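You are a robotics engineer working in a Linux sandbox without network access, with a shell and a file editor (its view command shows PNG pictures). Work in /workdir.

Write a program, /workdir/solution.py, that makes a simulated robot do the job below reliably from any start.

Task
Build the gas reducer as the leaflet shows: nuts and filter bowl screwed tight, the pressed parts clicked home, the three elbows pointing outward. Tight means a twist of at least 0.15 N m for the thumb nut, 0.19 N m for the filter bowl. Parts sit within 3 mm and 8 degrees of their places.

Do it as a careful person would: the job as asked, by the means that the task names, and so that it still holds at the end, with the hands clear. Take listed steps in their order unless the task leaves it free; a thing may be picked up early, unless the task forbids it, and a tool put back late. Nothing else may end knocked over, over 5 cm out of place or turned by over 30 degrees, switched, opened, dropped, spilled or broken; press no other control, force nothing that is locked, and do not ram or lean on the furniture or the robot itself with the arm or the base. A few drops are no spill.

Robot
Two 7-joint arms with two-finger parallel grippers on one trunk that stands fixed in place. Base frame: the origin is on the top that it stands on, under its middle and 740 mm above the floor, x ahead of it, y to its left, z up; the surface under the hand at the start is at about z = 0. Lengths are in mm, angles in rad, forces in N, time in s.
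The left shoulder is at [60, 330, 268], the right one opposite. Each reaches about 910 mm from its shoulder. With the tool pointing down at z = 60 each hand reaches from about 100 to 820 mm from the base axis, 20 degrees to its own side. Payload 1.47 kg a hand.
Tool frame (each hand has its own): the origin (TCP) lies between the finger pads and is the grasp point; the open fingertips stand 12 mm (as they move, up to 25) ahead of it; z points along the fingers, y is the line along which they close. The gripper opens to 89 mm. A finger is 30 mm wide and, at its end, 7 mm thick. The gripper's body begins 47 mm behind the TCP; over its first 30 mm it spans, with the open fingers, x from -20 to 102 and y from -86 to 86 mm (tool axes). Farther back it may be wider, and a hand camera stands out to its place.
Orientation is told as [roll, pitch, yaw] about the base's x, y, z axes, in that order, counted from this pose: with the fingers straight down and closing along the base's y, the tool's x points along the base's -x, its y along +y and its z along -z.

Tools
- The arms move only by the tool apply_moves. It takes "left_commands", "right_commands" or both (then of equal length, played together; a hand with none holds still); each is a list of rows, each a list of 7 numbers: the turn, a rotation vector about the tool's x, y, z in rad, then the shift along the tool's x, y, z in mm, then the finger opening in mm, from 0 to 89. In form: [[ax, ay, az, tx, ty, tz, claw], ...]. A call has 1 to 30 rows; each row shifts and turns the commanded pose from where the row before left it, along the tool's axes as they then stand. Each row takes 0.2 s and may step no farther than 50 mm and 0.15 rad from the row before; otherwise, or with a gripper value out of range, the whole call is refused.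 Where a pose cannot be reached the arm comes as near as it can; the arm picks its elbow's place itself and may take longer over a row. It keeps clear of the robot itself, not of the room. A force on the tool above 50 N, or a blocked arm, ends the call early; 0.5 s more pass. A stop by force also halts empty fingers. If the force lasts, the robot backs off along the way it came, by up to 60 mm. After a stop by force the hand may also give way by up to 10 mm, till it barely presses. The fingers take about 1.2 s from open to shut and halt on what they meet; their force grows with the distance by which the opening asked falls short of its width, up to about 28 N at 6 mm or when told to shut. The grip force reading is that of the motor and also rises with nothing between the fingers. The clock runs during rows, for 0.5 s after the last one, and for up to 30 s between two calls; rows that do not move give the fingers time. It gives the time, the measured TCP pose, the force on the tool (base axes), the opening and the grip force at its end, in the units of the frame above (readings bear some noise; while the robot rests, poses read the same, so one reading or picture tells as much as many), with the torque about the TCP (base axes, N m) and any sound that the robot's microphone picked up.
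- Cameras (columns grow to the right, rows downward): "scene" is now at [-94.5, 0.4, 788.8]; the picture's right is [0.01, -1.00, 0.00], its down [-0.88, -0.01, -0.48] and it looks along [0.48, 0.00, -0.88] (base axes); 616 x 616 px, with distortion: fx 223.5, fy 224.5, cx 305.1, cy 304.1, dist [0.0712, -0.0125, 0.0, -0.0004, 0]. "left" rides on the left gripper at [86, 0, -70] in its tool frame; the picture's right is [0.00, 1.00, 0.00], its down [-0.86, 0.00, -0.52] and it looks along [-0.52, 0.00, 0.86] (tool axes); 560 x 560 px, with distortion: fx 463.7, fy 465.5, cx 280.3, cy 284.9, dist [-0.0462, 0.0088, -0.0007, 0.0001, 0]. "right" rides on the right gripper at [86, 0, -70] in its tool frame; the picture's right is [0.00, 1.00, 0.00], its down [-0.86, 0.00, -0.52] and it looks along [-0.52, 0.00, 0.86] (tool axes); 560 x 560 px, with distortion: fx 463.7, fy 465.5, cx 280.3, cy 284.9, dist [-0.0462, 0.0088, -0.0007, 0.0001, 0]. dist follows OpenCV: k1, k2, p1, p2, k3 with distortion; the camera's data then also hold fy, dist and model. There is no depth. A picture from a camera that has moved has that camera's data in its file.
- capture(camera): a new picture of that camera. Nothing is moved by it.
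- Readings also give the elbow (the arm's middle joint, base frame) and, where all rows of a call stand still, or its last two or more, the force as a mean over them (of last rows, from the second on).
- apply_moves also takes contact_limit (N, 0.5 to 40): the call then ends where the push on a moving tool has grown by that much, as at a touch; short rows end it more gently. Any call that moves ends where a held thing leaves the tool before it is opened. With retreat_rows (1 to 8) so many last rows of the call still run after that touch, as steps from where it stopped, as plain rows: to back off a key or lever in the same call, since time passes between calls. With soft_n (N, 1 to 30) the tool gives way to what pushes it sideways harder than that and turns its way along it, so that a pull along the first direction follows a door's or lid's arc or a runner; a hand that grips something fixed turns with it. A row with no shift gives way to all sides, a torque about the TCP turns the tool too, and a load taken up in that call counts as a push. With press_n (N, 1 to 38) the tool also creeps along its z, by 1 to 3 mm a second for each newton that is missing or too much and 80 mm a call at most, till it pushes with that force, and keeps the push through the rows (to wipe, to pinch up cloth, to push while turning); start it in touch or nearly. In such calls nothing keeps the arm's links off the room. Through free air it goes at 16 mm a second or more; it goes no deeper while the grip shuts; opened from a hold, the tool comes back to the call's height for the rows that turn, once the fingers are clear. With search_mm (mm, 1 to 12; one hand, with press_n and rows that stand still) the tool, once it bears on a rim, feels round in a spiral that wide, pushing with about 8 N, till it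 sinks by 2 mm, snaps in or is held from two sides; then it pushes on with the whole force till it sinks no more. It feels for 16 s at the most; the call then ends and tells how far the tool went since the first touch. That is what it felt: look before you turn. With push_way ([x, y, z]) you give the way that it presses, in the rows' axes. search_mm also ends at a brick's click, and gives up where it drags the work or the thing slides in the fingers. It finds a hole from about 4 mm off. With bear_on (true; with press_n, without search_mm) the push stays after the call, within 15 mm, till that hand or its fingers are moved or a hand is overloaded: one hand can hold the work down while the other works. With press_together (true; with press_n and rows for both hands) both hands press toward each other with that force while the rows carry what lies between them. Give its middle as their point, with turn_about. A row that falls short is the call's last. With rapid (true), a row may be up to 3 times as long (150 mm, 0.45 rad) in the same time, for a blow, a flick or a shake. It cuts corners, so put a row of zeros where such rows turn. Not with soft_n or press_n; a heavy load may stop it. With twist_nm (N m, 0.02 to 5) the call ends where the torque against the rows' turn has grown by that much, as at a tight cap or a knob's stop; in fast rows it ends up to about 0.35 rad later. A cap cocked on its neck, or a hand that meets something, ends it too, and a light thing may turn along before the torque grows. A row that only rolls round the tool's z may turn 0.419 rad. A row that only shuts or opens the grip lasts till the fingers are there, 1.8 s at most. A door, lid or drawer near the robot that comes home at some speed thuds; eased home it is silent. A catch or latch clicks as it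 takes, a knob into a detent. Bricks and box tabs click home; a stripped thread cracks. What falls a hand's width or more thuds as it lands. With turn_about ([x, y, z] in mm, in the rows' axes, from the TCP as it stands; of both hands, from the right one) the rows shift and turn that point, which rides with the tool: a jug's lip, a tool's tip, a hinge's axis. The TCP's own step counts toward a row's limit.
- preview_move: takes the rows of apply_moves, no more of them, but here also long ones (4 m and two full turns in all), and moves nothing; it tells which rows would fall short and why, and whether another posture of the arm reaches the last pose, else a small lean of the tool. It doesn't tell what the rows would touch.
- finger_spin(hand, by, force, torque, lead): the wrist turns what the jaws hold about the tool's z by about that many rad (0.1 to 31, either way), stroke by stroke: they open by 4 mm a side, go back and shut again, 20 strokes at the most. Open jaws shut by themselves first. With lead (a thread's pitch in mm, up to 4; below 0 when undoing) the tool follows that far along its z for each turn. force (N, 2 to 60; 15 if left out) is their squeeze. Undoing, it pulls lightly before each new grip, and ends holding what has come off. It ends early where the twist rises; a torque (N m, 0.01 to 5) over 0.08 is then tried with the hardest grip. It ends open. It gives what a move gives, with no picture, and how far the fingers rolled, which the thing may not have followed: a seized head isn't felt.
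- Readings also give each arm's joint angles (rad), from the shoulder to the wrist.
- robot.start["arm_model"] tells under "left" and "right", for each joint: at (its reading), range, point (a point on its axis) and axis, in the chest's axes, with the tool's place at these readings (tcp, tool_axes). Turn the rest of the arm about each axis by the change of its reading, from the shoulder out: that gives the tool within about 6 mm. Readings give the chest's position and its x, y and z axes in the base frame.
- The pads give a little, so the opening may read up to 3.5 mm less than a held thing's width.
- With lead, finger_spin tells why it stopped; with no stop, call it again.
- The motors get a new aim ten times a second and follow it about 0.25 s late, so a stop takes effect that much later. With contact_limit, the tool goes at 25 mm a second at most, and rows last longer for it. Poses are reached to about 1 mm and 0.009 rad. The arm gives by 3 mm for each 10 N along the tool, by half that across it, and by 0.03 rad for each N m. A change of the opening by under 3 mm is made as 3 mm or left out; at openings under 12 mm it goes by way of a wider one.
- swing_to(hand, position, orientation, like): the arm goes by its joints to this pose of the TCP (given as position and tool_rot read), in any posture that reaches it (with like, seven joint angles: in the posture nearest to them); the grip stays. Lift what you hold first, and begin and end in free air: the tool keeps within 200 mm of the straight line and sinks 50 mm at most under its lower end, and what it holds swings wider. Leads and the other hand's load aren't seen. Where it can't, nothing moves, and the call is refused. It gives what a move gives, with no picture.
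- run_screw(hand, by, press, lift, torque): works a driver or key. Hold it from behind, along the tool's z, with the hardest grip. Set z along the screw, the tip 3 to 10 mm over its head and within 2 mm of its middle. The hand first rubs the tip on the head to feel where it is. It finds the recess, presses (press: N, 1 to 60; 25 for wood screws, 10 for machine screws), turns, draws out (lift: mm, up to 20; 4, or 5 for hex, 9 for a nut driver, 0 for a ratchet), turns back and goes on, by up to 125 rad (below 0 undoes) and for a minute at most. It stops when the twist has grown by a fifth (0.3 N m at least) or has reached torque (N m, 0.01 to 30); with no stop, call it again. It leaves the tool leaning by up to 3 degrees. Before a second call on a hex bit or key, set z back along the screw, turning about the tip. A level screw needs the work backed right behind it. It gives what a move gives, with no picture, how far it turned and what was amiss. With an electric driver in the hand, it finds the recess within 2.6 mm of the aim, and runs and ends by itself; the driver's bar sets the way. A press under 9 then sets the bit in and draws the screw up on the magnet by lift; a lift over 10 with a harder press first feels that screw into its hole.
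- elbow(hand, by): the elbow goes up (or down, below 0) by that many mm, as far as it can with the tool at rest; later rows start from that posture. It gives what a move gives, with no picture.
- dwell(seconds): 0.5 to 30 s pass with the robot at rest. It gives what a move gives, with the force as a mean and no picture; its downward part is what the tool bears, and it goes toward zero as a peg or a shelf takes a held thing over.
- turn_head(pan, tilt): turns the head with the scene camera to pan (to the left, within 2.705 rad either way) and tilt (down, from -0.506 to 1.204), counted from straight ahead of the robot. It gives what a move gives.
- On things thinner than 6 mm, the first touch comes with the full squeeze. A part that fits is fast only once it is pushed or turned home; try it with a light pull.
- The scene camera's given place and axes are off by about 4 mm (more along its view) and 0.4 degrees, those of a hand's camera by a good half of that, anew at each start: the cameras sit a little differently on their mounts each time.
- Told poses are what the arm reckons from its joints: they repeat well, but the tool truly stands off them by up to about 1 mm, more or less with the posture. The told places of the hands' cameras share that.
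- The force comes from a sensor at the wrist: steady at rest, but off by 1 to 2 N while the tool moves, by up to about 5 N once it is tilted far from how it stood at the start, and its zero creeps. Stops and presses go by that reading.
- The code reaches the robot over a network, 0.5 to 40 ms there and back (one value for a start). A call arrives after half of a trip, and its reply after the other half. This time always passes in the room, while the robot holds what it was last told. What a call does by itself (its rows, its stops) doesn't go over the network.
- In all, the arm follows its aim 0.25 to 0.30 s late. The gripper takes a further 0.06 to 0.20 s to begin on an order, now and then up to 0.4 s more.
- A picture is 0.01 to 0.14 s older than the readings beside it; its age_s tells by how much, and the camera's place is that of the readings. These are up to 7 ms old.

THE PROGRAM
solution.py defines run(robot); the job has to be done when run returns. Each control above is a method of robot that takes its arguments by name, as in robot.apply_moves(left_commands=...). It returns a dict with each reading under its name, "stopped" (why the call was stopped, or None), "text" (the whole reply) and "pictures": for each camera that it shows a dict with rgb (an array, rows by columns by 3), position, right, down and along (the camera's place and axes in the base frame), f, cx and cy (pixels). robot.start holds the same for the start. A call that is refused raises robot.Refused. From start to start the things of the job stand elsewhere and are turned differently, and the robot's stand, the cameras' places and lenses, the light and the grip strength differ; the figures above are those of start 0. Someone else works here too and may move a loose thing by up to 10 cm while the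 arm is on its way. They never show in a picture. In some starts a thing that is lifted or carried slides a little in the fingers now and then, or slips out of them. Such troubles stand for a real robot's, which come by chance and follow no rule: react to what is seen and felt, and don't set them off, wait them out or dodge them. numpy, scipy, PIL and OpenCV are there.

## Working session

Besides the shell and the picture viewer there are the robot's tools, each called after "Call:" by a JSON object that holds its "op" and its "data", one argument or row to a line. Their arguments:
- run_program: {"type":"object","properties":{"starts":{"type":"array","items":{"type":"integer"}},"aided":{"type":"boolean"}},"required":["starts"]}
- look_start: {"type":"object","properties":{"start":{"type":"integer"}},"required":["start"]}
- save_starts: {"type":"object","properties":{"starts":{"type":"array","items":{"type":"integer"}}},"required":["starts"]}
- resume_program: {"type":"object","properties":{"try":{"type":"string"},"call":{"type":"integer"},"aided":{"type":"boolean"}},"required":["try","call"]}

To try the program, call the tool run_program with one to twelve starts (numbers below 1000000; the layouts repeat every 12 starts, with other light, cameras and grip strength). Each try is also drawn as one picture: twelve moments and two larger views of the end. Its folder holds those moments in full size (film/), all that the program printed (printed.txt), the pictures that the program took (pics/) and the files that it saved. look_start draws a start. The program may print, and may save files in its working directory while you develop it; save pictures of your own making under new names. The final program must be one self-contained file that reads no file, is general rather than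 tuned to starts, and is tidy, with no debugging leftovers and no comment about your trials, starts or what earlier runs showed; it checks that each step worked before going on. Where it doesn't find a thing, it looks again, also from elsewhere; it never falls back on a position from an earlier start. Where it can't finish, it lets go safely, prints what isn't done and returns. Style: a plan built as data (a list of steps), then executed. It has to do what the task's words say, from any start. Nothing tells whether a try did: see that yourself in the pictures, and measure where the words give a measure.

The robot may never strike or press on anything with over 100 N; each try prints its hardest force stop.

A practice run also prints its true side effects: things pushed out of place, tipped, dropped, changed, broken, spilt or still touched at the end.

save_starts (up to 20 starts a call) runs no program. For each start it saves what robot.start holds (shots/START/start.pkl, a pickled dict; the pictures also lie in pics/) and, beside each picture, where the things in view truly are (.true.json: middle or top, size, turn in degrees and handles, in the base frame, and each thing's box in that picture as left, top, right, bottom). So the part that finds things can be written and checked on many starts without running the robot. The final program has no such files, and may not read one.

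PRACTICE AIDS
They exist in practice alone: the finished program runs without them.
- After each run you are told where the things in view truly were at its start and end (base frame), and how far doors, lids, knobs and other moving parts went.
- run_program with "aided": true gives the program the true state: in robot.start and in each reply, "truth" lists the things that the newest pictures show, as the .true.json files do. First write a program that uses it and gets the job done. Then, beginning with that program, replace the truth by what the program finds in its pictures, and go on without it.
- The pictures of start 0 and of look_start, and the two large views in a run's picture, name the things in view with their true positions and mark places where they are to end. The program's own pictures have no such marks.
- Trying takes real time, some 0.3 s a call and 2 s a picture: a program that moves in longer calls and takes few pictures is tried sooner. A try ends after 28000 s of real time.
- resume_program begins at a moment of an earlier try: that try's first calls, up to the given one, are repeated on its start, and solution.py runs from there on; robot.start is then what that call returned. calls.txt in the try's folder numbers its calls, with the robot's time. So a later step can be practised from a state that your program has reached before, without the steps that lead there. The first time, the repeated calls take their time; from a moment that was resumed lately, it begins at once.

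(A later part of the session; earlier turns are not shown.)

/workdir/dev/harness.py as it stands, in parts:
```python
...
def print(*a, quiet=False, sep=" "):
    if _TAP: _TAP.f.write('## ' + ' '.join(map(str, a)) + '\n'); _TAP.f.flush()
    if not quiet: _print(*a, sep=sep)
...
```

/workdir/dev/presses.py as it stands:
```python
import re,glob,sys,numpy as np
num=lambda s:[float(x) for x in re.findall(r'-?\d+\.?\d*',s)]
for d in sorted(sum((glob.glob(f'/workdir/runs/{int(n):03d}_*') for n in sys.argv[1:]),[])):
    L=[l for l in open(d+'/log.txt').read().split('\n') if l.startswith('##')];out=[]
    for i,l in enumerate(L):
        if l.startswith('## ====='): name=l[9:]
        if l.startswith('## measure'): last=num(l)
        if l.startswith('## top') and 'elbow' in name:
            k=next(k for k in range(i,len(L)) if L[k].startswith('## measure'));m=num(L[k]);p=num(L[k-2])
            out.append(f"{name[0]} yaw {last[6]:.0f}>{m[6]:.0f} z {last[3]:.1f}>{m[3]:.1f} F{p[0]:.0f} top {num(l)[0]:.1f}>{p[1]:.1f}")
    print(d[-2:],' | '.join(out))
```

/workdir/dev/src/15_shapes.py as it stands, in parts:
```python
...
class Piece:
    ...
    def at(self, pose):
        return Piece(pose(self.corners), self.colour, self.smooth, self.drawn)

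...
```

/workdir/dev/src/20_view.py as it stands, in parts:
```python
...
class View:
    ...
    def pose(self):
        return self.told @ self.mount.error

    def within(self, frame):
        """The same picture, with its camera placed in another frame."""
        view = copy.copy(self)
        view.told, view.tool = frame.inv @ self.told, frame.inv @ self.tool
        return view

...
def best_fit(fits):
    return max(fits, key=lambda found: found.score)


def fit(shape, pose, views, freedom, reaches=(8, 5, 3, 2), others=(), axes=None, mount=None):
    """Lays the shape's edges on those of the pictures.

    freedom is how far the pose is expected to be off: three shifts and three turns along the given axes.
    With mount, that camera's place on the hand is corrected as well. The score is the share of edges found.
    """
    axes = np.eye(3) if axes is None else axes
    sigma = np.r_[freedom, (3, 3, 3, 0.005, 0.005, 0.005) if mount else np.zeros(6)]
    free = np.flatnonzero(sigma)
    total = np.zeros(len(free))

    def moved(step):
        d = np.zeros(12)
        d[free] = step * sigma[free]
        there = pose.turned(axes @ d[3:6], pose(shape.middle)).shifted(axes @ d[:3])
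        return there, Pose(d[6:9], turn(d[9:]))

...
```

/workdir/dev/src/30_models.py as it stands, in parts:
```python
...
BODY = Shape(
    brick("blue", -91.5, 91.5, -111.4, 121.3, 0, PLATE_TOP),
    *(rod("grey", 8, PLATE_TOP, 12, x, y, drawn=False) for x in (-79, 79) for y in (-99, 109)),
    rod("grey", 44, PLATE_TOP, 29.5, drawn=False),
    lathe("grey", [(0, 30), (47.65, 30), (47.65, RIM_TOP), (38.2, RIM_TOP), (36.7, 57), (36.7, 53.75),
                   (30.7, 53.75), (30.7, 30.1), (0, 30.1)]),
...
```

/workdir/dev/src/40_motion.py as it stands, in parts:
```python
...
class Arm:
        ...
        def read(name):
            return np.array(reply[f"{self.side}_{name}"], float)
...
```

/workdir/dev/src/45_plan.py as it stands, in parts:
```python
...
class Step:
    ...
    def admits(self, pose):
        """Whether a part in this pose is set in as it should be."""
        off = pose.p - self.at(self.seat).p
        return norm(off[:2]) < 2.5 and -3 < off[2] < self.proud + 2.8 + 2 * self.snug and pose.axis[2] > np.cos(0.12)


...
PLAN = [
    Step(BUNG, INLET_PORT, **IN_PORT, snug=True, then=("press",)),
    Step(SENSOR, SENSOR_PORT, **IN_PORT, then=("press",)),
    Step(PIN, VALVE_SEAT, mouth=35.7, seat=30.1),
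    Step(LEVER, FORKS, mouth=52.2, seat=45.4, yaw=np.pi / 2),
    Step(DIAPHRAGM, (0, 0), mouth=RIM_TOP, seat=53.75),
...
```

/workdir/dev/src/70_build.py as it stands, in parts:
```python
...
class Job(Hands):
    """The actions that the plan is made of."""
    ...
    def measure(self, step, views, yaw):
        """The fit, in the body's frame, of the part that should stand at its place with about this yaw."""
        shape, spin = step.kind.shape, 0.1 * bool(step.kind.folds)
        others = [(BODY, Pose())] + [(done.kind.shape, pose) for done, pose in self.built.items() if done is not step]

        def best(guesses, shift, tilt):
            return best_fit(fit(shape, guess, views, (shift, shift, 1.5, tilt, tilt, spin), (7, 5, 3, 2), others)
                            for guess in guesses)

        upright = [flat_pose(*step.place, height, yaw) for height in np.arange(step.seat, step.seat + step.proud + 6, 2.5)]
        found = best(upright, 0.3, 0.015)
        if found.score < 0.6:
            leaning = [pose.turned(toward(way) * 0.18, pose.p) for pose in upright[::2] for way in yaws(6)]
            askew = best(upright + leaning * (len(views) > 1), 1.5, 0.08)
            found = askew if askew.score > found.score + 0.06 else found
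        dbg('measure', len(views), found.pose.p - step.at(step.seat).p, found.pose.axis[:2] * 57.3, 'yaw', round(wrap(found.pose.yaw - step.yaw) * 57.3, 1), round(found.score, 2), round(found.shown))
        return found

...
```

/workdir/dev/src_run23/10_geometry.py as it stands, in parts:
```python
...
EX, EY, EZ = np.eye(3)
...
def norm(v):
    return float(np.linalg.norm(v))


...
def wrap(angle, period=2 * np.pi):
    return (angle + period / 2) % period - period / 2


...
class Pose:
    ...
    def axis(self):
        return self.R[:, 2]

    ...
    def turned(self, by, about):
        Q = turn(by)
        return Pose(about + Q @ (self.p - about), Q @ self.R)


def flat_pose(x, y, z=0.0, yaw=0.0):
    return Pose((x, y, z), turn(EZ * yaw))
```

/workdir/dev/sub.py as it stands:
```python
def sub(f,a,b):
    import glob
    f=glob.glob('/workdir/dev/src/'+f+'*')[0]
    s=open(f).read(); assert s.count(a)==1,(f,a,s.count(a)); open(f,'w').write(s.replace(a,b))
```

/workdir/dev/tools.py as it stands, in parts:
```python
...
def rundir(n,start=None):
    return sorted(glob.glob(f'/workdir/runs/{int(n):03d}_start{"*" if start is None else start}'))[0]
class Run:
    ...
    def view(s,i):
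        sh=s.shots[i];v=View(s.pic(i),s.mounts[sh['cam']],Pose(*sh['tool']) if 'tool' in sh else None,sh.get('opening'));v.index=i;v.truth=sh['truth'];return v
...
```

View /tmp/a.png

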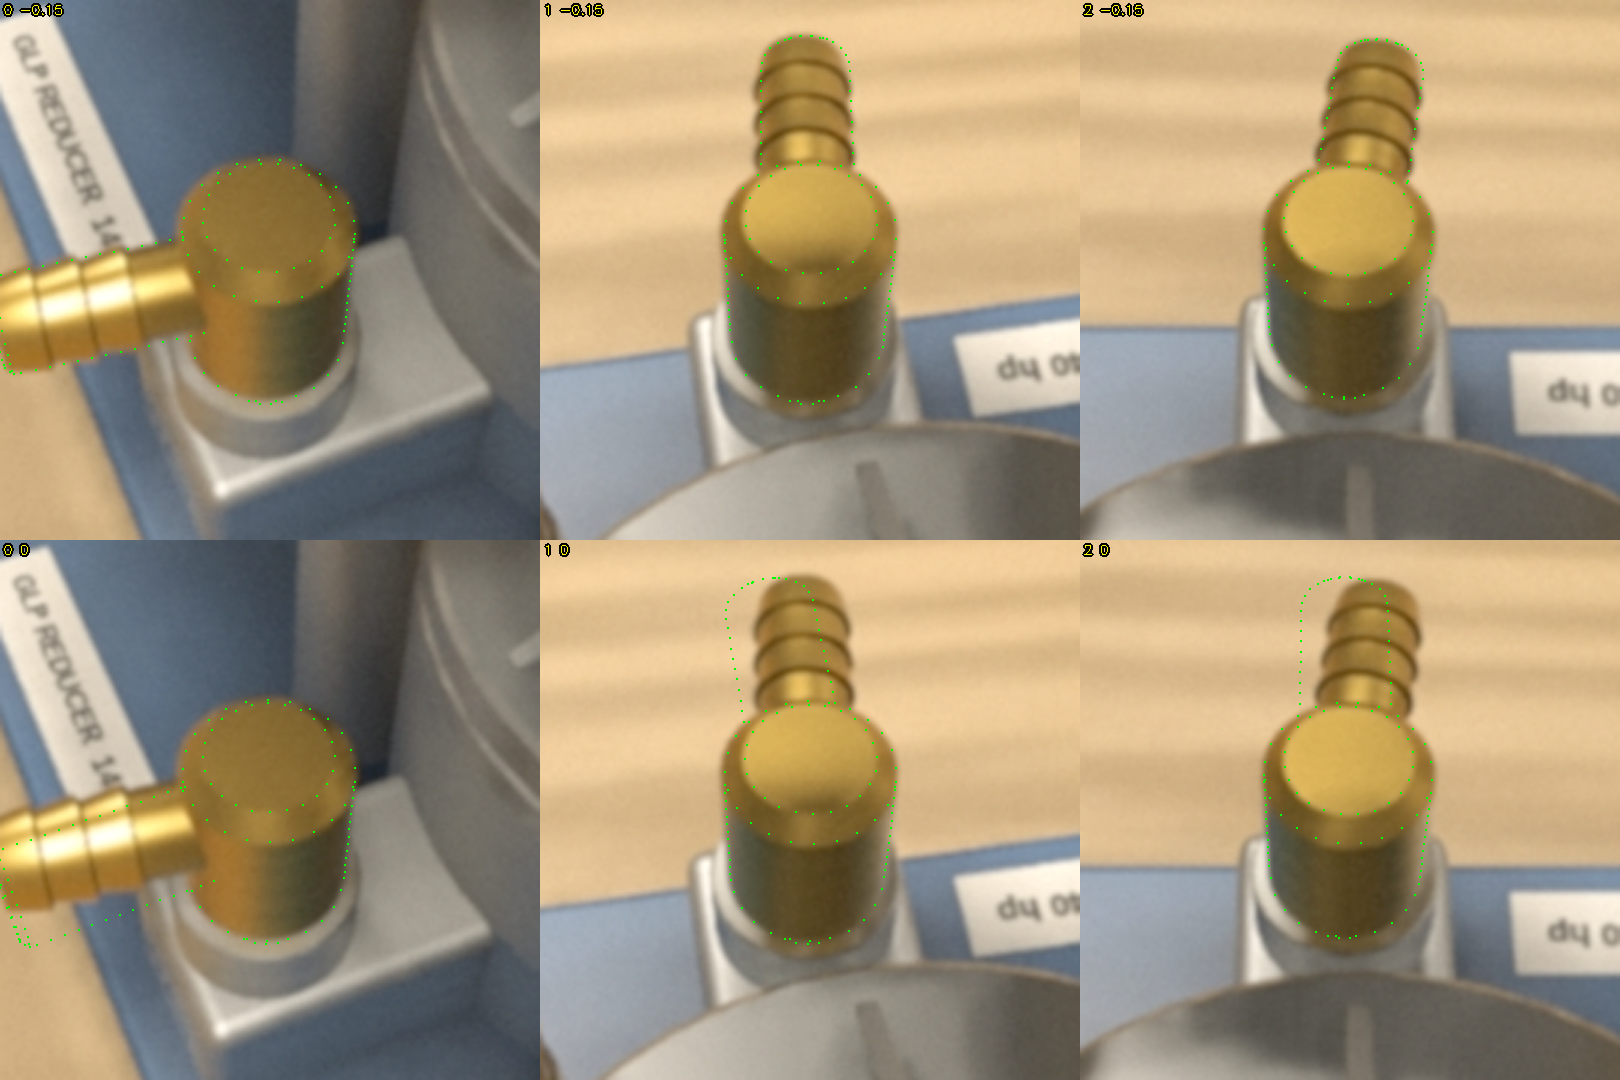

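```bash
cd /workdir && cat > dev/measures.py <<'EOF'
"""Collects the examine pictures of a run: (start, step index, shot, body pose, logged measure)."""
import re
def measures(n,starts):
    out=[]
    for s in starts:
        L=open(rundir(n,s)+'/log.txt').read().split('\n'); k=-1; name=None; failed=False; shot=None; body=None; last=None
        for l in L:
            if l.startswith('## ====='):
                nm=l[9:]
                if not (nm==name and failed): k+=1
                name=nm; failed=False; last='set'
            elif name and l.startswith('## '+name+':') and 'over its place' not in l: failed=True
            elif 'capture' in l and '-> #' in l: shot=int(l.split('-> #')[1].split()[0])
            elif l.startswith('## body'):
                v=list(map(float,re.findall(r'-?\d+\.?\d*(?:e[-+]\d+)?',l)))
                if v[4]>.35 and v[5]>400: body=flat_pose(*v[:4])
            elif l.startswith('## pressed'): last='press'
            elif l.startswith('## spun'): last='screw'
            elif l.startswith('## measure'):
                v=list(map(float,re.findall(r'-?\d+\.?\d*(?:e[-+]\d+)?',l)))
                out.append(dict(start=s,k=k,shot=shot,body=body,nv=int(v[0]),off=v[1:4],yaw=v[6],score=v[7],after=last)); 
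                if last=='set': last='point'
    return out
EOF
python3 - <<'EOF'
exec(open('/workdir/dev/tools.py').read()); exec(open('/workdir/dev/measures.py').read())
M=measures(28,[36,37,41,43,44,45,46,47]); R={}
for m in M:
    st=PLAN[m['k']]
    if 'point' not in st.then: continue
    r=R.setdefault(m['start'],None) or Run(28,m['start']); R[m['start']]=r
    v=r.view(m['shot']).within(m['body']); others=[(BODY,Pose())]+[(d.kind.shape,d.at(d.seat)) for d in PLAN[:m['k']]]
    res=[]
    for dy in (0,-.12,.12,-.24,.24):
        f=fit(st.kind.shape,st.at(st.seat+(0 if m['after']=='press' else 1.5),m['yaw']/57.3+dy),[v],(.3,.3,.3,.015,.015,.1),(7,5,3,2),others)
        res.append(f'{wrap(f.pose.yaw-st.yaw)*57.3:6.1f}/{f.score:.2f}')
    print(m['start'],m['k'],m['shot'],m['after'],m['yaw'],m['score'],'|',*res)
EOF
```

```text
36 16 136 set -64.0 0.72 |  -67.0/0.61  -79.3/0.58  -64.2/0.72  -84.1/0.61  -56.2/0.55
36 16 138 point -0.8 0.75 |   -0.7/0.76   -5.7/0.64    6.4/0.61  -13.3/0.60   13.2/0.60
36 16 140 press -1.4 0.79 |   -2.1/0.78   -9.1/0.63    4.2/0.63  -16.0/0.59   11.1/0.65
36 17 149 set -4.5 0.72 |   -4.5/0.71   -8.4/0.60   -2.4/0.64  -20.8/0.57    9.7/0.55
36 17 151 point 0.9 0.7 |    1.4/0.69   -3.3/0.62    8.9/0.58  -10.8/0.59   15.3/0.55
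36 17 153 press -0.1 0.62 |   -0.2/0.62   -7.7/0.50    6.2/0.49  -14.8/0.49   13.0/0.49
36 18 158 set -4.8 0.74 |   -5.3/0.71  -10.5/0.57   -4.2/0.71  -20.4/0.54    6.6/0.56
36 18 160 point 2.0 0.69 |    2.6/0.65   -1.5/0.59   10.3/0.51   -9.5/0.52   16.8/0.50
36 18 162 press 2.2 0.69 |    2.2/0.69   -5.7/0.53    5.6/0.52  -13.3/0.55   15.4/0.53
37 16 124 set -23.2 0.7 |  -23.7/0.72  -27.0/0.69  -17.0/0.68  -35.0/0.56  -11.4/0.60
37 16 126 point 0.5 0.79 |    1.1/0.77   -4.8/0.65    8.0/0.66  -11.9/0.65   15.2/0.64
37 16 128 press 1.1 0.72 |    1.1/0.72   -4.6/0.62    8.2/0.58  -11.7/0.59   15.1/0.58
37 17 133 set -5.1 0.73 |   -4.8/0.73   -8.0/0.65   -0.1/0.58  -16.0/0.55    9.9/0.57
37 17 135 point -0.1 0.67 |   -0.1/0.67   -4.1/0.52    7.7/0.53  -14.8/0.46   15.5/0.52
37 17 137 press -1.3 0.77 |   -1.0/0.73   -6.5/0.54    5.9/0.60  -14.0/0.52   12.9/0.55
37 18 146 set -4.9 0.69 |   -5.5/0.68  -10.8/0.52   -4.6/0.69  -19.6/0.49    7.4/0.58
37 18 148 point 1.0 0.73 |    1.2/0.73   -4.8/0.62    8.4/0.59  -11.3/0.62   15.4/0.54
37 18 150 press 0.4 0.65 |    1.0/0.65   -7.3/0.52    5.3/0.49  -14.2/0.51   13.9/0.51
41 16 124 set -20.4 0.62 |  -21.9/0.63  -29.2/0.71  -13.5/0.59  -34.4/0.57   -7.8/0.61
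41 16 126 point -1.2 0.67 |   -2.4/0.68   -8.8/0.78    4.6/0.65  -16.2/0.66   11.6/0.66
41 16 128 press -8.2 0.66 |   -8.1/0.57  -12.7/0.45    0.1/0.47  -20.8/0.45    6.3/0.42
41 17 137 set -3.9 0.71 |   -4.1/0.69   -8.7/0.57    1.0/0.54  -17.1/0.51   10.3/0.53
41 17 139 point -0.8 0.68 |   -0.7/0.68   -7.9/0.53    5.5/0.54  -14.9/0.49   13.1/0.50
41 17 141 press 2.0 0.67 |    3.0/0.69   -4.6/0.57    8.3/0.53  -11.3/0.54   16.6/0.50
41 18 158 set 5.8 0.7 |    5.6/0.70    4.2/0.66   11.2/0.54   -7.0/0.51   22.5/0.53
41 18 160 point -1.4 0.75 |   -1.5/0.72   -9.1/0.60    4.0/0.61  -16.4/0.61   11.2/0.58
41 18 162 press -1.3 0.62 |   -1.0/0.62   -8.5/0.46    4.8/0.45  -15.2/0.44   11.8/0.44
43 16 138 set -22.3 0.71 |  -22.8/0.67  -26.7/0.63  -18.7/0.66  -32.8/0.58  -11.4/0.60
43 16 140 point -1.3 0.78 |   -2.0/0.77   -7.3/0.63    4.8/0.66  -14.5/0.62   11.6/0.61
43 16 142 press -2.3 0.71 |   -1.8/0.67   -7.9/0.52    4.4/0.56  -15.0/0.54   12.1/0.50
43 17 147 set -3.0 0.69 |   -4.3/0.68  -13.1/0.51   -3.4/0.70  -20.8/0.51    8.6/0.52
43 17 149 point 0.3 0.77 |    0.5/0.75   -6.0/0.59    7.8/0.59  -12.8/0.56   14.7/0.57
43 17 151 press -0.1 0.68 |   -0.1/0.67   -7.3/0.55    5.9/0.51  -14.5/0.52   13.5/0.49
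43 18 156 set -4.7 0.69 |   -7.4/0.66  -15.1/0.48   -4.4/0.70  -22.8/0.53    4.3/0.55
43 18 158 point 0.7 0.73 |    0.8/0.72   -5.3/0.60    8.6/0.56  -12.4/0.56   15.3/0.54
43 18 160 press 0.4 0.63 |    0.4/0.63   -7.0/0.50    5.3/0.46  -14.0/0.47   13.8/0.45
44 16 131 set -25.5 0.73 |  -25.7/0.76  -28.6/0.71  -22.9/0.65  -36.6/0.57  -13.5/0.61
44 16 133 point -1.9 0.82 |   -2.2/0.80  -10.4/0.70    1.1/0.72  -17.8/0.68    9.7/0.68
44 16 135 press -1.0 0.79 |   -1.4/0.76   -8.5/0.61    4.8/0.60  -15.2/0.61   11.6/0.60
44 17 144 set -5.3 0.69 |   -5.8/0.68   -9.4/0.61   -5.1/0.64  -17.5/0.51    7.6/0.55
44 17 146 point 1.4 0.65 |    2.0/0.67   -5.7/0.47    7.2/0.56  -12.6/0.51   12.4/0.54
44 17 148 press 0.7 0.76 |    0.8/0.74   -6.5/0.56    5.7/0.59  -14.0/0.58   14.5/0.58
44 18 153 set -2.6 0.72 |   -4.4/0.69   -9.9/0.52   -2.3/0.70  -19.5/0.56    7.7/0.55
44 18 155 press -7.2 0.62 |   -8.0/0.59  -15.4/0.56    0.2/0.69  -22.2/0.57    3.4/0.65
45 16 133 set -45.5 0.74 |  -45.7/0.73  -48.3/0.63  -45.0/0.72  -57.4/0.53  -31.5/0.58
45 16 135 point 1.2 0.76 |    2.3/0.74   -3.3/0.62    9.7/0.61  -10.6/0.61   16.3/0.58
45 16 137 press 1.7 0.8 |    1.7/0.78    1.5/0.67    8.9/0.62  -11.0/0.60   17.0/0.62
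45 17 149 set -37.5 0.59 |  -34.0/0.55  -47.3/0.49  -31.5/0.55  -49.5/0.63  -28.2/0.52
45 17 151 point -5.9 0.65 |   -5.4/0.63  -10.3/0.55    2.6/0.50  -18.1/0.49    9.1/0.47
45 17 153 point -0.2 0.58 |   -0.2/0.58   -6.6/0.40    8.4/0.46  -14.0/0.40   14.5/0.45
45 17 155 press -0.8 0.67 |   -0.8/0.67   -7.1/0.51    6.3/0.56  -14.9/0.49   12.5/0.53
45 18 180 set 5.9 0.65 |    8.0/0.62    4.6/0.63   13.8/0.52   -3.0/0.55   20.9/0.52
45 18 182 point -2.3 0.66 |   -2.1/0.56   -8.8/0.44    4.0/0.42  -16.9/0.40   11.4/0.48
45 18 184 press -3.0 0.68 |   -2.7/0.65   -8.7/0.50    4.4/0.49  -16.0/0.47   10.5/0.49
46 16 128 set -24.2 0.7 |  -24.4/0.72  -27.6/0.67  -20.0/0.61  -36.3/0.52  -10.4/0.58
46 16 130 point -1.2 0.78 |   -2.2/0.79   -8.8/0.65    4.3/0.67  -15.2/0.64   11.1/0.64
46 16 132 press -1.9 0.62 |   -1.9/0.62   -8.9/0.48    3.9/0.49  -15.6/0.47   11.9/0.47
46 17 149 set -4.6 0.74 |   -4.3/0.71   -8.5/0.58   -2.1/0.62  -16.1/0.54    7.7/0.56
46 17 151 point 1.8 0.61 |    2.3/0.58   -0.4/0.58   10.9/0.50   -9.5/0.41   19.4/0.52
46 17 153 press -0.9 0.72 |   -0.3/0.70   -8.3/0.58    4.0/0.54  -15.3/0.52   11.8/0.56
46 18 162 set -3.6 0.71 |   -5.6/0.68  -14.4/0.50   -3.6/0.71  -22.0/0.54    5.0/0.56
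46 18 164 point 0.2 0.73 |    0.2/0.73   -7.1/0.58    5.5/0.59  -14.2/0.55   12.8/0.58
46 18 166 press 0.3 0.63 |    0.4/0.63   -6.8/0.50    6.7/0.47  -13.7/0.47   14.3/0.46
47 16 118 set -25.5 0.74 |  -25.9/0.72  -34.1/0.55  -25.1/0.74  -41.5/0.53  -15.6/0.65
47 16 120 point -1.2 0.78 |   -1.6/0.77   -9.7/0.65    2.6/0.68  -16.1/0.61   10.6/0.64
47 16 122 press -1.2 0.77 |   -0.8/0.76   -7.9/0.59    5.0/0.60  -13.7/0.58   13.3/0.58
47 17 127 set -4.3 0.69 |   -4.1/0.66   -9.5/0.55   -4.7/0.70  -17.9/0.46   -1.1/0.59
47 17 129 point 0.1 0.69 |    0.1/0.69   -8.0/0.50    5.7/0.61  -14.8/0.48   13.3/0.54
47 17 131 press -0.6 0.77 |   -0.1/0.76   -6.3/0.57    6.2/0.58  -13.5/0.57   13.2/0.58
47 18 140 set -5.1 0.71 |   -7.3/0.67  -15.2/0.49   -5.1/0.72  -21.6/0.53   -1.2/0.59
47 18 142 point 0.9 0.75 |    1.2/0.71   -5.8/0.59    8.0/0.57  -12.4/0.54   14.9/0.54
47 18 144 press 1.1 0.65 |    1.1/0.65   -6.8/0.50    6.1/0.50  -13.6/0.50   14.2/0.47
```

```bash
cd /workdir && python3 dev/presses.py 28 2>&1 | tail -30; python3 - <<'EOF'
exec(open('/workdir/dev/sub.py').read())
sub('20','''def fit(shape, pose, views, freedom, reaches=(8, 5, 3, 2), others=(), axes=None, mount=None):
    """Lays the shape's edges on those of the pictures.

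    freedom is how far the pose is expected to be off: three shifts and three turns along the given axes.
    With mount, that camera's place on the hand is corrected as well. The score is the share of edges found.
    """
    axes = np.eye(3) if axes is None else axes
''','''def fit(shape, pose, views, freedom, reaches=(8, 5, 3, 2), others=(), axes=None, pivot=None, mount=None):
    """Lays the shape's edges on those of the pictures.

    freedom is how far the pose is expected to be off: three shifts along the axes and three turns about the pivot.
    With mount, that camera's place on the hand is corrected as well. The score is the share of edges found.
    """
    axes = np.eye(3) if axes is None else axes
    pivot = shape.middle if pivot is None else pivot
''')
sub('20','pose.turned(axes @ d[3:6], pose(shape.middle))','pose.turned(axes @ d[3:6], pose(pivot))')
sub('70','''        def best(guesses, shift, tilt):
            return best_fit(fit(shape, guess, views, (shift, shift, 1.5, tilt, tilt, spin), (7, 5, 3, 2), others)
                            for guess in guesses)

''','''        def best(guesses, shift=0.3, tilt=0.015):
            return best_fit(fit(shape, guess, views, (shift, shift, 1.5, tilt, tilt, spin), (7, 5, 3, 2), others,
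                                pivot=shape.middle * EZ) for guess in guesses)

        if spin:
            turns = yaw + np.arange(-5, 6) * 0.07
            yaw = best(flat_pose(*step.place, step.seat + step.proud / 2, angle) for angle in turns).pose.yaw
''')
sub('70','found = best(upright, 0.3, 0.015)','found = best(upright)')
sub('45','''        off = pose.p - self.at(self.seat).p
        return norm(off[:2]) < 2.5 and -3 < off[2] < self.proud + 2.8 + 2 * self.snug and pose.axis[2] > np.cos(0.12)
''','''        off, folds = pose.p - self.at(self.seat).p, 0 if "point" in self.then else self.kind.folds
        twist = abs(wrap(pose.yaw - self.yaw, 2 * np.pi / folds)) * self.kind.shape.radius if folds else 0
        return (norm(off[:2]) < 2.5 and -3 < off[2] < self.proud + 2.8 + 2 * self.snug and twist < 3
                and pose.axis[2] > np.cos(0.12))
''')
EOF
cat > dev/remeasure.py <<'EOF'
exec(open('/workdir/dev/tools.py').read()); exec(open('/workdir/dev/measures.py').read())
def dbg(*a): print('   ',*a)
n=int(sys.argv[1]); M=measures(n,list(map(int,sys.argv[2].split(',')))); names=sys.argv[3:]; R={}; views=[]
for m in M:
    st=PLAN[m['k']]
    if not any(x in st.kind.name for x in names): continue
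    r=R.get(m['start']) or Run(n,m['start']); R={m['start']:r}
    v=r.view(m['shot']).within(m['body']); views=views[:m['nv']-1]+[v]
    j=Job.__new__(Job); j.built={d:d.at(d.seat) for d in PLAN[:m['k']]}
    print(m['start'],m['k'],m['shot'],m['after'],m['off'],m['yaw'],m['score'],end=' | ');t=time.time()
    f=j.measure(st,views,st.yaw+m['yaw']/57.3)
    if not st.admits(f.pose): print('      NOT ADMITTED')
print(time.time()-t)
EOF
python3 dev/remeasure.py 28 36,37,39,41,42,43,44,45,46,47 elbow cover lever
```

```text
36 g yaw -1>-1 z 1.1>0.4 F24 top 1.2>-0.3 | w yaw 1>-0 z 1.7>0.1 F18 top 1.0>-0.3 | w yaw 2>2 z 1.5>-0.2 F18 top 1.5>-0.1
37 g yaw 0>1 z 1.0>0.1 F29 top 0.9>-0.6 | w yaw -0>-1 z 1.3>0.9 F12 top 2.1>0.6 | w yaw 1>0 z 1.1>0.5 F18 top 0.9>-0.4
39 
41 g yaw -1>-8 z 1.9>2.8 F24 top 2.0>0.7 | w yaw -1>2 z 1.9>-0.5 F24 top 1.3>0.2 | w yaw -1>-1 z 2.1>0.1 F24 top 1.3>0.3
42 
43 g yaw -1>-2 z 1.0>1.1 F24 top 1.5>0.3 | w yaw 0>-0 z 2.2>0.3 F24 top 1.1>-0.2 | w yaw 1>0 z 1.9>0.3 F18 top 1.3>0.1
44 g yaw -2>-1 z 1.5>0.8 F29 top 2.0>0.5 | w yaw 1>1 z 1.7>0.5 F24 top 0.5>-0.9 | w yaw -3>-7 z 1.7>1.2 F24 top 0.1>-1.3
45 g yaw 1>2 z 1.3>0.4 F24 top 3.4>2.4 | w yaw -0>-1 z 1.0>0.1 F24 top 1.3>-0.2 | w yaw -2>-3 z 2.5>0.7 F24 top 3.5>2.2
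46 g yaw -1>-2 z 0.9>1.0 F29 top 1.1>-0.0 | w yaw 2>-1 z 1.3>0.9 F29 top 1.8>0.4 | w yaw 0>0 z 1.5>-0.1 F24 top 1.7>0.5
47 g yaw -1>-1 z 1.1>0.4 F24 top 1.8>0.7 | w yaw 0>-1 z 1.8>0.7 F18 top 1.0>-0.1 | w yaw 1>1 z 2.5>0.1 F18 top 1.5>0.1
36 3 51 set [0.06, 0.05, 2.17] 0.4 0.73 |     measure 1 [-0.01  0.05  2.16] [0.04 0.04] yaw 0.3 0.72 382
36 7 71 set [0.03, -0.57, -0.17] 0.2 0.71 |     measure 1 [ 0.03 -0.57 -0.17] [ 0.33 -0.21] yaw 0.2 0.71 3948
36 16 136 set [-1.13, -0.19, 1.14] -64.0 0.72 |     measure 1 [-0.15  0.29  0.58] [-0.27 -0.07] yaw -64.5 0.69 561
36 16 138 point [0.14, 0.01, 1.12] -0.8 0.75 |     measure 1 [0.18 0.05 1.08] [0.11 0.26] yaw -1.9 0.76 555
36 16 140 press [0.13, -0.11, 0.37] -1.4 0.79 |     measure 1 [ 0.12 -0.1   0.23] [0.11 0.09] yaw -1.9 0.79 587
36 17 149 set [0.78, -0.4, 1.91] -4.5 0.72 |     measure 1 [-0.07 -0.27  1.54] [ 0.22 -0.1 ] yaw -4.5 0.71 590
36 17 151 point [-0.26, 0.23, 1.72] 0.9 0.7 |     measure 1 [-0.22  0.25  1.68] [-0.05  0.03] yaw -0.6 0.73 546
36 17 153 press [0.23, 0.04, 0.12] -0.1 0.62 |     measure 1 [-0.    0.16 -0.43] [-0.07 -0.01] yaw -0.3 0.62 651
36 18 158 set [0.93, 0.04, 1.8] -4.8 0.74 |     measure 1 [0.01 0.14 1.4 ] [ 0.13 -0.03] yaw -5.0 0.7 546
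36 18 160 point [-0.43, 0.09, 1.52] 2.0 0.69 |     measure 1 [-0.18  0.2   1.66] [-0.06  0.07] yaw 1.7 0.67 555
36 18 162 press [0.05, 0.11, -0.21] 2.2 0.69 |     measure 1 [ 0.05  0.11 -0.05] [ 0.33 -0.27] yaw 2.6 0.69 655
37 3 35 set [0.64, -0.25, 0.09] 0.1 0.73 |     measure 1 [ 0.48 -0.26  0.01] [ 0.05 -0.14] yaw -0.9 0.7 440
37 7 59 set [-0.37, 0.48, 0.0] -0.0 0.69 |     measure 1 [-0.38  0.48  0.  ] [ 0.3  -0.44] yaw -0.0 0.69 3873
37 16 124 set [-0.14, -0.86, 1.96] -23.2 0.7 |     measure 1 [ 0.25 -0.05  1.51] [-0.02 -0.03] yaw -24.7 0.73 554
37 16 126 point [0.06, 0.14, 0.97] 0.5 0.79 |     measure 1 [0.06 0.13 0.94] [0.26 0.02] yaw -0.1 0.8 535
37 16 128 press [-0.02, 0.09, 0.1] 1.1 0.72 |     measure 1 [-0.05  0.11  0.34] [-0.04  0.3 ] yaw 0.6 0.73 614
37 17 133 set [0.92, -0.08, 2.22] -5.1 0.73 |     measure 1 [-0.04  0.04  1.77] [ 0.14 -0.05] yaw -5.0 0.73 579
37 17 135 point [-0.22, -0.02, 1.29] -0.1 0.67 |     measure 1 [-0.15 -0.04  1.65] [ 0.22 -0.7 ] yaw -0.4 0.67 633
37 17 137 press [0.27, 0.15, 0.92] -1.3 0.77 |     measure 1 [0.07 0.15 0.66] [ 0.21 -0.05] yaw -1.1 0.76 602
37 18 146 set [0.97, 0.13, 1.67] -4.9 0.69 |     measure 1 [0.02 0.19 1.3 ] [0.12 0.13] yaw -5.0 0.67 538
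37 18 148 point [-0.22, 0.1, 1.09] 1.0 0.73 |     measure 1 [-0.15  0.01  0.89] [0.08 0.27] yaw 1.1 0.72 561
37 18 150 press [0.23, 0.13, 0.47] 0.4 0.65 |     measure 1 [0.11 0.13 0.29] [ 0.25 -0.16] yaw 1.6 0.65 626
39 3 45 set [0.03, 0.01, -0.69] -0.2 0.76 |     measure 1 [ 0.11 -0.    1.06] [0.05 1.15] yaw -0.3 0.77 309
39 7 65 set [-0.25, -1.44, -0.13] 4.8 0.42 |     measure 1 [-0.16 -1.54 -0.04] [0.14 0.08] yaw 14.7 0.65 3950
      NOT ADMITTED
39 7 66 point [-0.15, -1.55, 0.06] 5.0 0.45 |     measure 2 [-0.11 -1.58  0.06] [0.07 0.12] yaw 14.7 0.68 7011
      NOT ADMITTED
39 16 126 set [-1.11, -0.36, 1.31] -63.9 0.73 |     measure 1 [-0.05  0.1   0.71] [-0.25 -0.06] yaw -64.2 0.69 535
41 3 45 set [0.29, 0.03, 1.43] 0.0 0.69 |     measure 1 [0.23 0.03 1.45] [0.18 0.58] yaw -0.2 0.7 406
41 7 69 set [0.51, 0.45, 0.28] 90.0 0.58 |     measure 1 [0.5  0.46 0.27] [-0.07 -0.23] yaw 90.0 0.58 3972
41 16 124 set [-0.36, -0.64, 2.01] -20.4 0.62 |     measure 1 [-0.05  0.09  1.47] [-0.29 -0.2 ] yaw -29.2 0.7 589
41 16 126 point [-0.1, -0.23, 1.94] -1.2 0.67 |     measure 1 [-0.01 -0.11  1.73] [ 0.13 -0.22] yaw -7.8 0.79 542
41 16 128 press [-0.22, -0.49, 2.76] -8.2 0.66 |     measure 1 [0.13 0.01 0.66] [-0.25 -0.01] yaw -8.6 0.61 610
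41 17 137 set [0.71, -0.22, 2.07] -3.9 0.71 |     measure 1 [-0.05 -0.12  1.58] [ 0.19 -0.01] yaw -4.3 0.69 596
41 17 139 point [0.06, 0.03, 1.89] -0.8 0.68 |     measure 1 [0.03 0.04 1.89] [ 0.08 -0.04] yaw -0.7 0.68 568
41 17 141 press [-0.41, 0.2, -0.49] 2.0 0.67 |     measure 1 [-0.   -0.01  0.34] [ 0.23 -0.23] yaw 3.3 0.68 675
41 18 158 set [-0.98, -0.22, 2.08] 5.8 0.7 |     measure 1 [ 0.05 -0.04  1.46] [-0.15 -0.14] yaw 5.3 0.7 607
41 18 160 point [0.27, 0.17, 2.09] -1.4 0.75 |     measure 1 [0.14 0.17 2.07] [0.17 0.02] yaw -1.4 0.75 571
41 18 162 press [0.09, 0.07, 0.11] -1.3 0.62 |     measure 1 [0.1  0.08 0.14] [0.03 0.02] yaw -0.9 0.62 634
42 3 51 set [0.23, 0.04, 2.08] -0.0 0.76 |     measure 1 [0.15 0.03 2.07] [0.05 0.24] yaw -0.2 0.75 379
43 3 42 set [0.29, -0.04, -0.33] 0.1 0.8 |     measure 1 [ 0.24 -0.05 -0.31] [ 0.01 -0.11] yaw -0.1 0.79 470
43 7 62 set [0.18, 0.09, -0.18] 0.1 0.69 |     measure 1 [ 0.18  0.1  -0.18] [ 0.29 -0.3 ] yaw 0.1 0.69 3947
43 16 138 set [-0.11, -0.6, 1.82] -22.3 0.71 |     measure 1 [-0.06  0.07  1.7 ] [-0.05 -0.24] yaw -24.0 0.68 619
43 16 140 point [0.1, -0.26, 1.02] -1.3 0.78 |     measure 1 [ 0.18 -0.11  1.06] [0.13 0.17] yaw -2.3 0.76 543
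43 16 142 press [0.02, -0.31, 1.09] -2.3 0.71 |     measure 1 [ 0.03 -0.17  0.89] [-0.06 -0.06] yaw -2.0 0.71 618
43 17 147 set [0.63, -0.3, 1.43] -3.0 0.69 |     measure 1 [-0.02 -0.19  1.08] [ 0.07 -0.18] yaw -4.0 0.68 589
43 17 149 point [-0.12, 0.15, 2.23] 0.3 0.77 |     measure 1 [-0.09  0.07  2.05] [0.02 0.  ] yaw 0.2 0.76 552
43 17 151 press [0.16, 0.09, 0.3] -0.1 0.68 |     measure 1 [ 0.02  0.17 -0.01] [ 0.06 -0.15] yaw -0.1 0.67 646
43 18 156 set [0.81, -0.17, 1.39] -4.7 0.69 |     measure 1 [-0.   -0.07  1.  ] [ 0.15 -0.17] yaw -5.4 0.65 542
43 18 158 point [-0.15, -0.04, 1.89] 0.7 0.73 |     measure 1 [-0.07  0.05  2.08] [-0.11  0.05] yaw 0.5 0.73 553
43 18 160 press [0.18, 0.17, 0.26] 0.4 0.63 |     measure 1 [0.12 0.19 0.25] [ 0.17 -0.25] yaw 0.7 0.63 650
44 3 46 set [-1.06, 0.44, 2.15] -0.1 0.68 |     measure 1 [-1.08  0.5  -0.39] [-0.73  0.25] yaw 0.9 0.77 295
44 7 66 set [0.5, 0.15, -0.21] 0.3 0.69 |     measure 1 [ 0.5   0.15 -0.21] [ 0.29 -0.1 ] yaw 0.3 0.69 3831
44 16 131 set [-0.24, -1.1, 1.99] -25.5 0.73 |     measure 1 [ 0.27 -0.05  1.49] [ 0.1 -0.2] yaw -26.1 0.76 551
44 16 133 point [0.12, -0.51, 1.54] -1.9 0.82 |     measure 1 [ 0.13 -0.14  1.52] [ 0.04 -0.19] yaw -1.5 0.79 530
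44 16 135 press [0.11, 0.18, 0.79] -1.0 0.79 |     measure 1 [0.06 0.14 0.86] [0.   0.21] yaw -1.3 0.79 603
44 17 144 set [0.91, -0.08, 1.96] -5.3 0.69 |     measure 1 [-0.02  0.04  1.59] [0.16 0.07] yaw -6.1 0.68 576
44 17 146 point [-0.19, 0.01, 1.73] 1.4 0.65 |     measure 1 [-0.08 -0.04  2.18] [ 0.44 -0.56] yaw 2.0 0.68 630
44 17 148 press [0.18, 0.16, 0.46] 0.7 0.76 |     measure 1 [0.05 0.16 0.36] [ 0.44 -0.14] yaw 1.3 0.77 595
44 18 153 set [1.13, -0.19, 1.71] -2.6 0.72 |     measure 1 [-0.01 -0.13  1.19] [ 0.22 -0.01] yaw -4.0 0.69 535
44 18 155 press [0.86, -0.06, 1.16] -7.2 0.62 |     measure 1 [0.09 0.12 0.15] [ 0.37 -0.18] yaw 1.6 0.72 596
45 3 48 set [-0.01, -0.11, -0.77] -0.1 0.77 |     measure 1 [-0.02 -0.12 -0.77] [-0.01 -0.12] yaw -0.1 0.77 432
45 7 68 set [0.57, -0.3, -0.1] 89.9 0.63 |     measure 1 [ 0.57 -0.3  -0.11] [0.26 0.22] yaw 89.9 0.63 3978
45 16 133 set [-0.72, -1.13, 1.78] -45.5 0.74 |     measure 1 [ 0.21 -0.13  1.45] [ 0.02 -0.07] yaw -46.1 0.73 566
45 16 135 point [0.19, 0.23, 1.28] 1.2 0.76 |     measure 1 [0.17 0.14 1.26] [-0.13  0.38] yaw 0.8 0.76 540
45 16 137 press [0.07, 0.17, 0.42] 1.7 0.8 |     measure 1 [0.06 0.05 0.32] [-0.3   0.49] yaw 1.4 0.8 596
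45 17 149 set [-0.97, 1.49, 1.88] -37.5 0.59 |     measure 1 [0.24 0.35 1.54] [0.38 0.11] yaw -53.3 0.62 639
45 17 151 point [-0.24, 0.76, 2.17] -5.9 0.65 |     measure 1 [-0.18  0.31  1.48] [ 0.   -0.13] yaw -6.9 0.65 540
45 17 153 point [-0.06, -0.14, 1.03] -0.2 0.58 |     measure 1 [-0.09 -0.12  1.05] [0.25 0.02] yaw -0.6 0.59 650
45 17 155 press [0.08, -0.12, 0.15] -0.8 0.67 |     measure 1 [ 0.02 -0.09  0.32] [ 0.41 -0.17] yaw -0.4 0.67 644
45 18 180 set [-1.11, 0.1, 1.71] 5.9 0.65 |     measure 1 [-0.02  0.26  1.31] [-0.22  0.05] yaw 7.9 0.61 650
45 18 182 point [-0.07, -0.31, 2.53] -2.3 0.66 |     measure 1 [-0.1   0.05  2.29] [ 0.47 -2.39] yaw -2.2 0.66 658
45 18 184 press [0.26, 0.16, 0.69] -3.0 0.68 |     measure 1 [0.23 0.17 0.88] [ 0.16 -0.11] yaw -2.6 0.68 614
46 3 35 set [0.35, -0.03, -1.29] 1.0 0.75 |     measure 1 [ 0.09 -0.02 -1.29] [-0.02  0.25] yaw 0.4 0.74 472
46 7 55 set [0.33, -0.05, -0.33] 90.1 0.64 |     measure 1 [ 0.33 -0.05 -0.32] [0.1  0.34] yaw 90.1 0.64 3942
46 16 128 set [-0.28, -0.86, 1.98] -24.2 0.7 |     measure 1 [ 0.2  -0.05  1.48] [0.03 0.12] yaw -25.2 0.73 554
46 16 130 point [0.12, -0.27, 0.9] -1.2 0.78 |     measure 1 [ 0.16 -0.19  0.91] [0.13 0.06] yaw -1.5 0.79 527
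46 16 132 press [0.09, -0.29, 0.98] -1.9 0.62 |     measure 1 [ 0.08 -0.17  0.87] [-0.09 -0.12] yaw -1.6 0.63 628
46 17 149 set [0.86, 0.16, 2.2] -4.6 0.74 |     measure 1 [0.02 0.23 1.69] [0.14 0.07] yaw -4.3 0.71 565
46 17 151 point [-0.48, 0.09, 1.32] 1.8 0.61 |     measure 1 [-0.8   1.53  1.22] [ 0.65 -2.85] yaw 1.5 0.68 622
46 17 153 press [0.6, -0.01, 0.95] -0.9 0.72 |     measure 1 [0.08 0.13 0.24] [ 0.24 -0.26] yaw -0.1 0.7 617
46 18 162 set [0.86, -0.29, 1.37] -3.6 0.71 |     measure 1 [ 0.   -0.16  1.02] [ 0.07 -0.01] yaw -3.8 0.68 549
46 18 164 point [0.05, 0.08, 1.52] 0.2 0.73 |     measure 1 [0.08 0.1  1.5 ] [0.16 0.19] yaw 0.7 0.73 562
46 18 166 press [-0.02, 0.18, -0.07] 0.3 0.63 |     measure 1 [-0.01  0.17 -0.06] [ 0.05 -0.07] yaw 0.3 0.63 662
47 3 37 set [1.34, 0.89, 2.08] 0.9 0.72 |     measure 1 [ 0.86  0.5  -0.22] [ 1.13 -0.33] yaw -0.1 0.72 344
47 7 57 set [0.51, 0.25, -0.39] 90.1 0.7 |     measure 1 [ 0.51  0.25 -0.39] [0.12 0.25] yaw 90.1 0.7 3928
47 16 118 set [-0.35, -0.84, 1.19] -25.5 0.74 |     measure 1 [0.11 0.   0.82] [ 0.01 -0.06] yaw -25.4 0.75 565
47 16 120 point [0.15, -0.34, 1.05] -1.2 0.78 |     measure 1 [ 0.15 -0.15  1.04] [ 0.13 -0.17] yaw 0.0 0.76 535
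47 16 122 press [0.2, -0.04, 0.4] -1.2 0.77 |     measure 1 [ 0.13 -0.13  0.68] [-0.16 -0.12] yaw -0.9 0.78 632
47 17 127 set [0.82, 0.1, 1.48] -4.3 0.69 |     measure 1 [-0.02  0.12  1.21] [0.08 0.14] yaw -4.3 0.65 606
47 17 129 point [0.05, -0.1, 1.84] 0.1 0.69 |     measure 1 [ 0.03 -0.05  1.89] [ 0.37 -0.64] yaw 0.5 0.71 640
47 17 131 press [0.15, 0.15, 0.7] -0.6 0.77 |     measure 1 [0.   0.17 0.56] [ 0.45 -0.09] yaw -0.3 0.77 605
47 18 140 set [0.89, -0.01, 1.39] -5.1 0.71 |     measure 1 [0.02 0.01 1.05] [ 0.17 -0.01] yaw -5.0 0.68 551
47 18 142 point [-0.09, 0.17, 2.47] 0.9 0.75 |     measure 1 [-0.02  0.19  2.42] [0.   0.07] yaw 1.1 0.74 568
47 18 144 press [0.06, 0.25, 0.06] 1.1 0.65 |     measure 1 [0.08 0.24 0.13] [ 0.24 -0.16] yaw 1.3 0.65 662
0.5265259742736816
```

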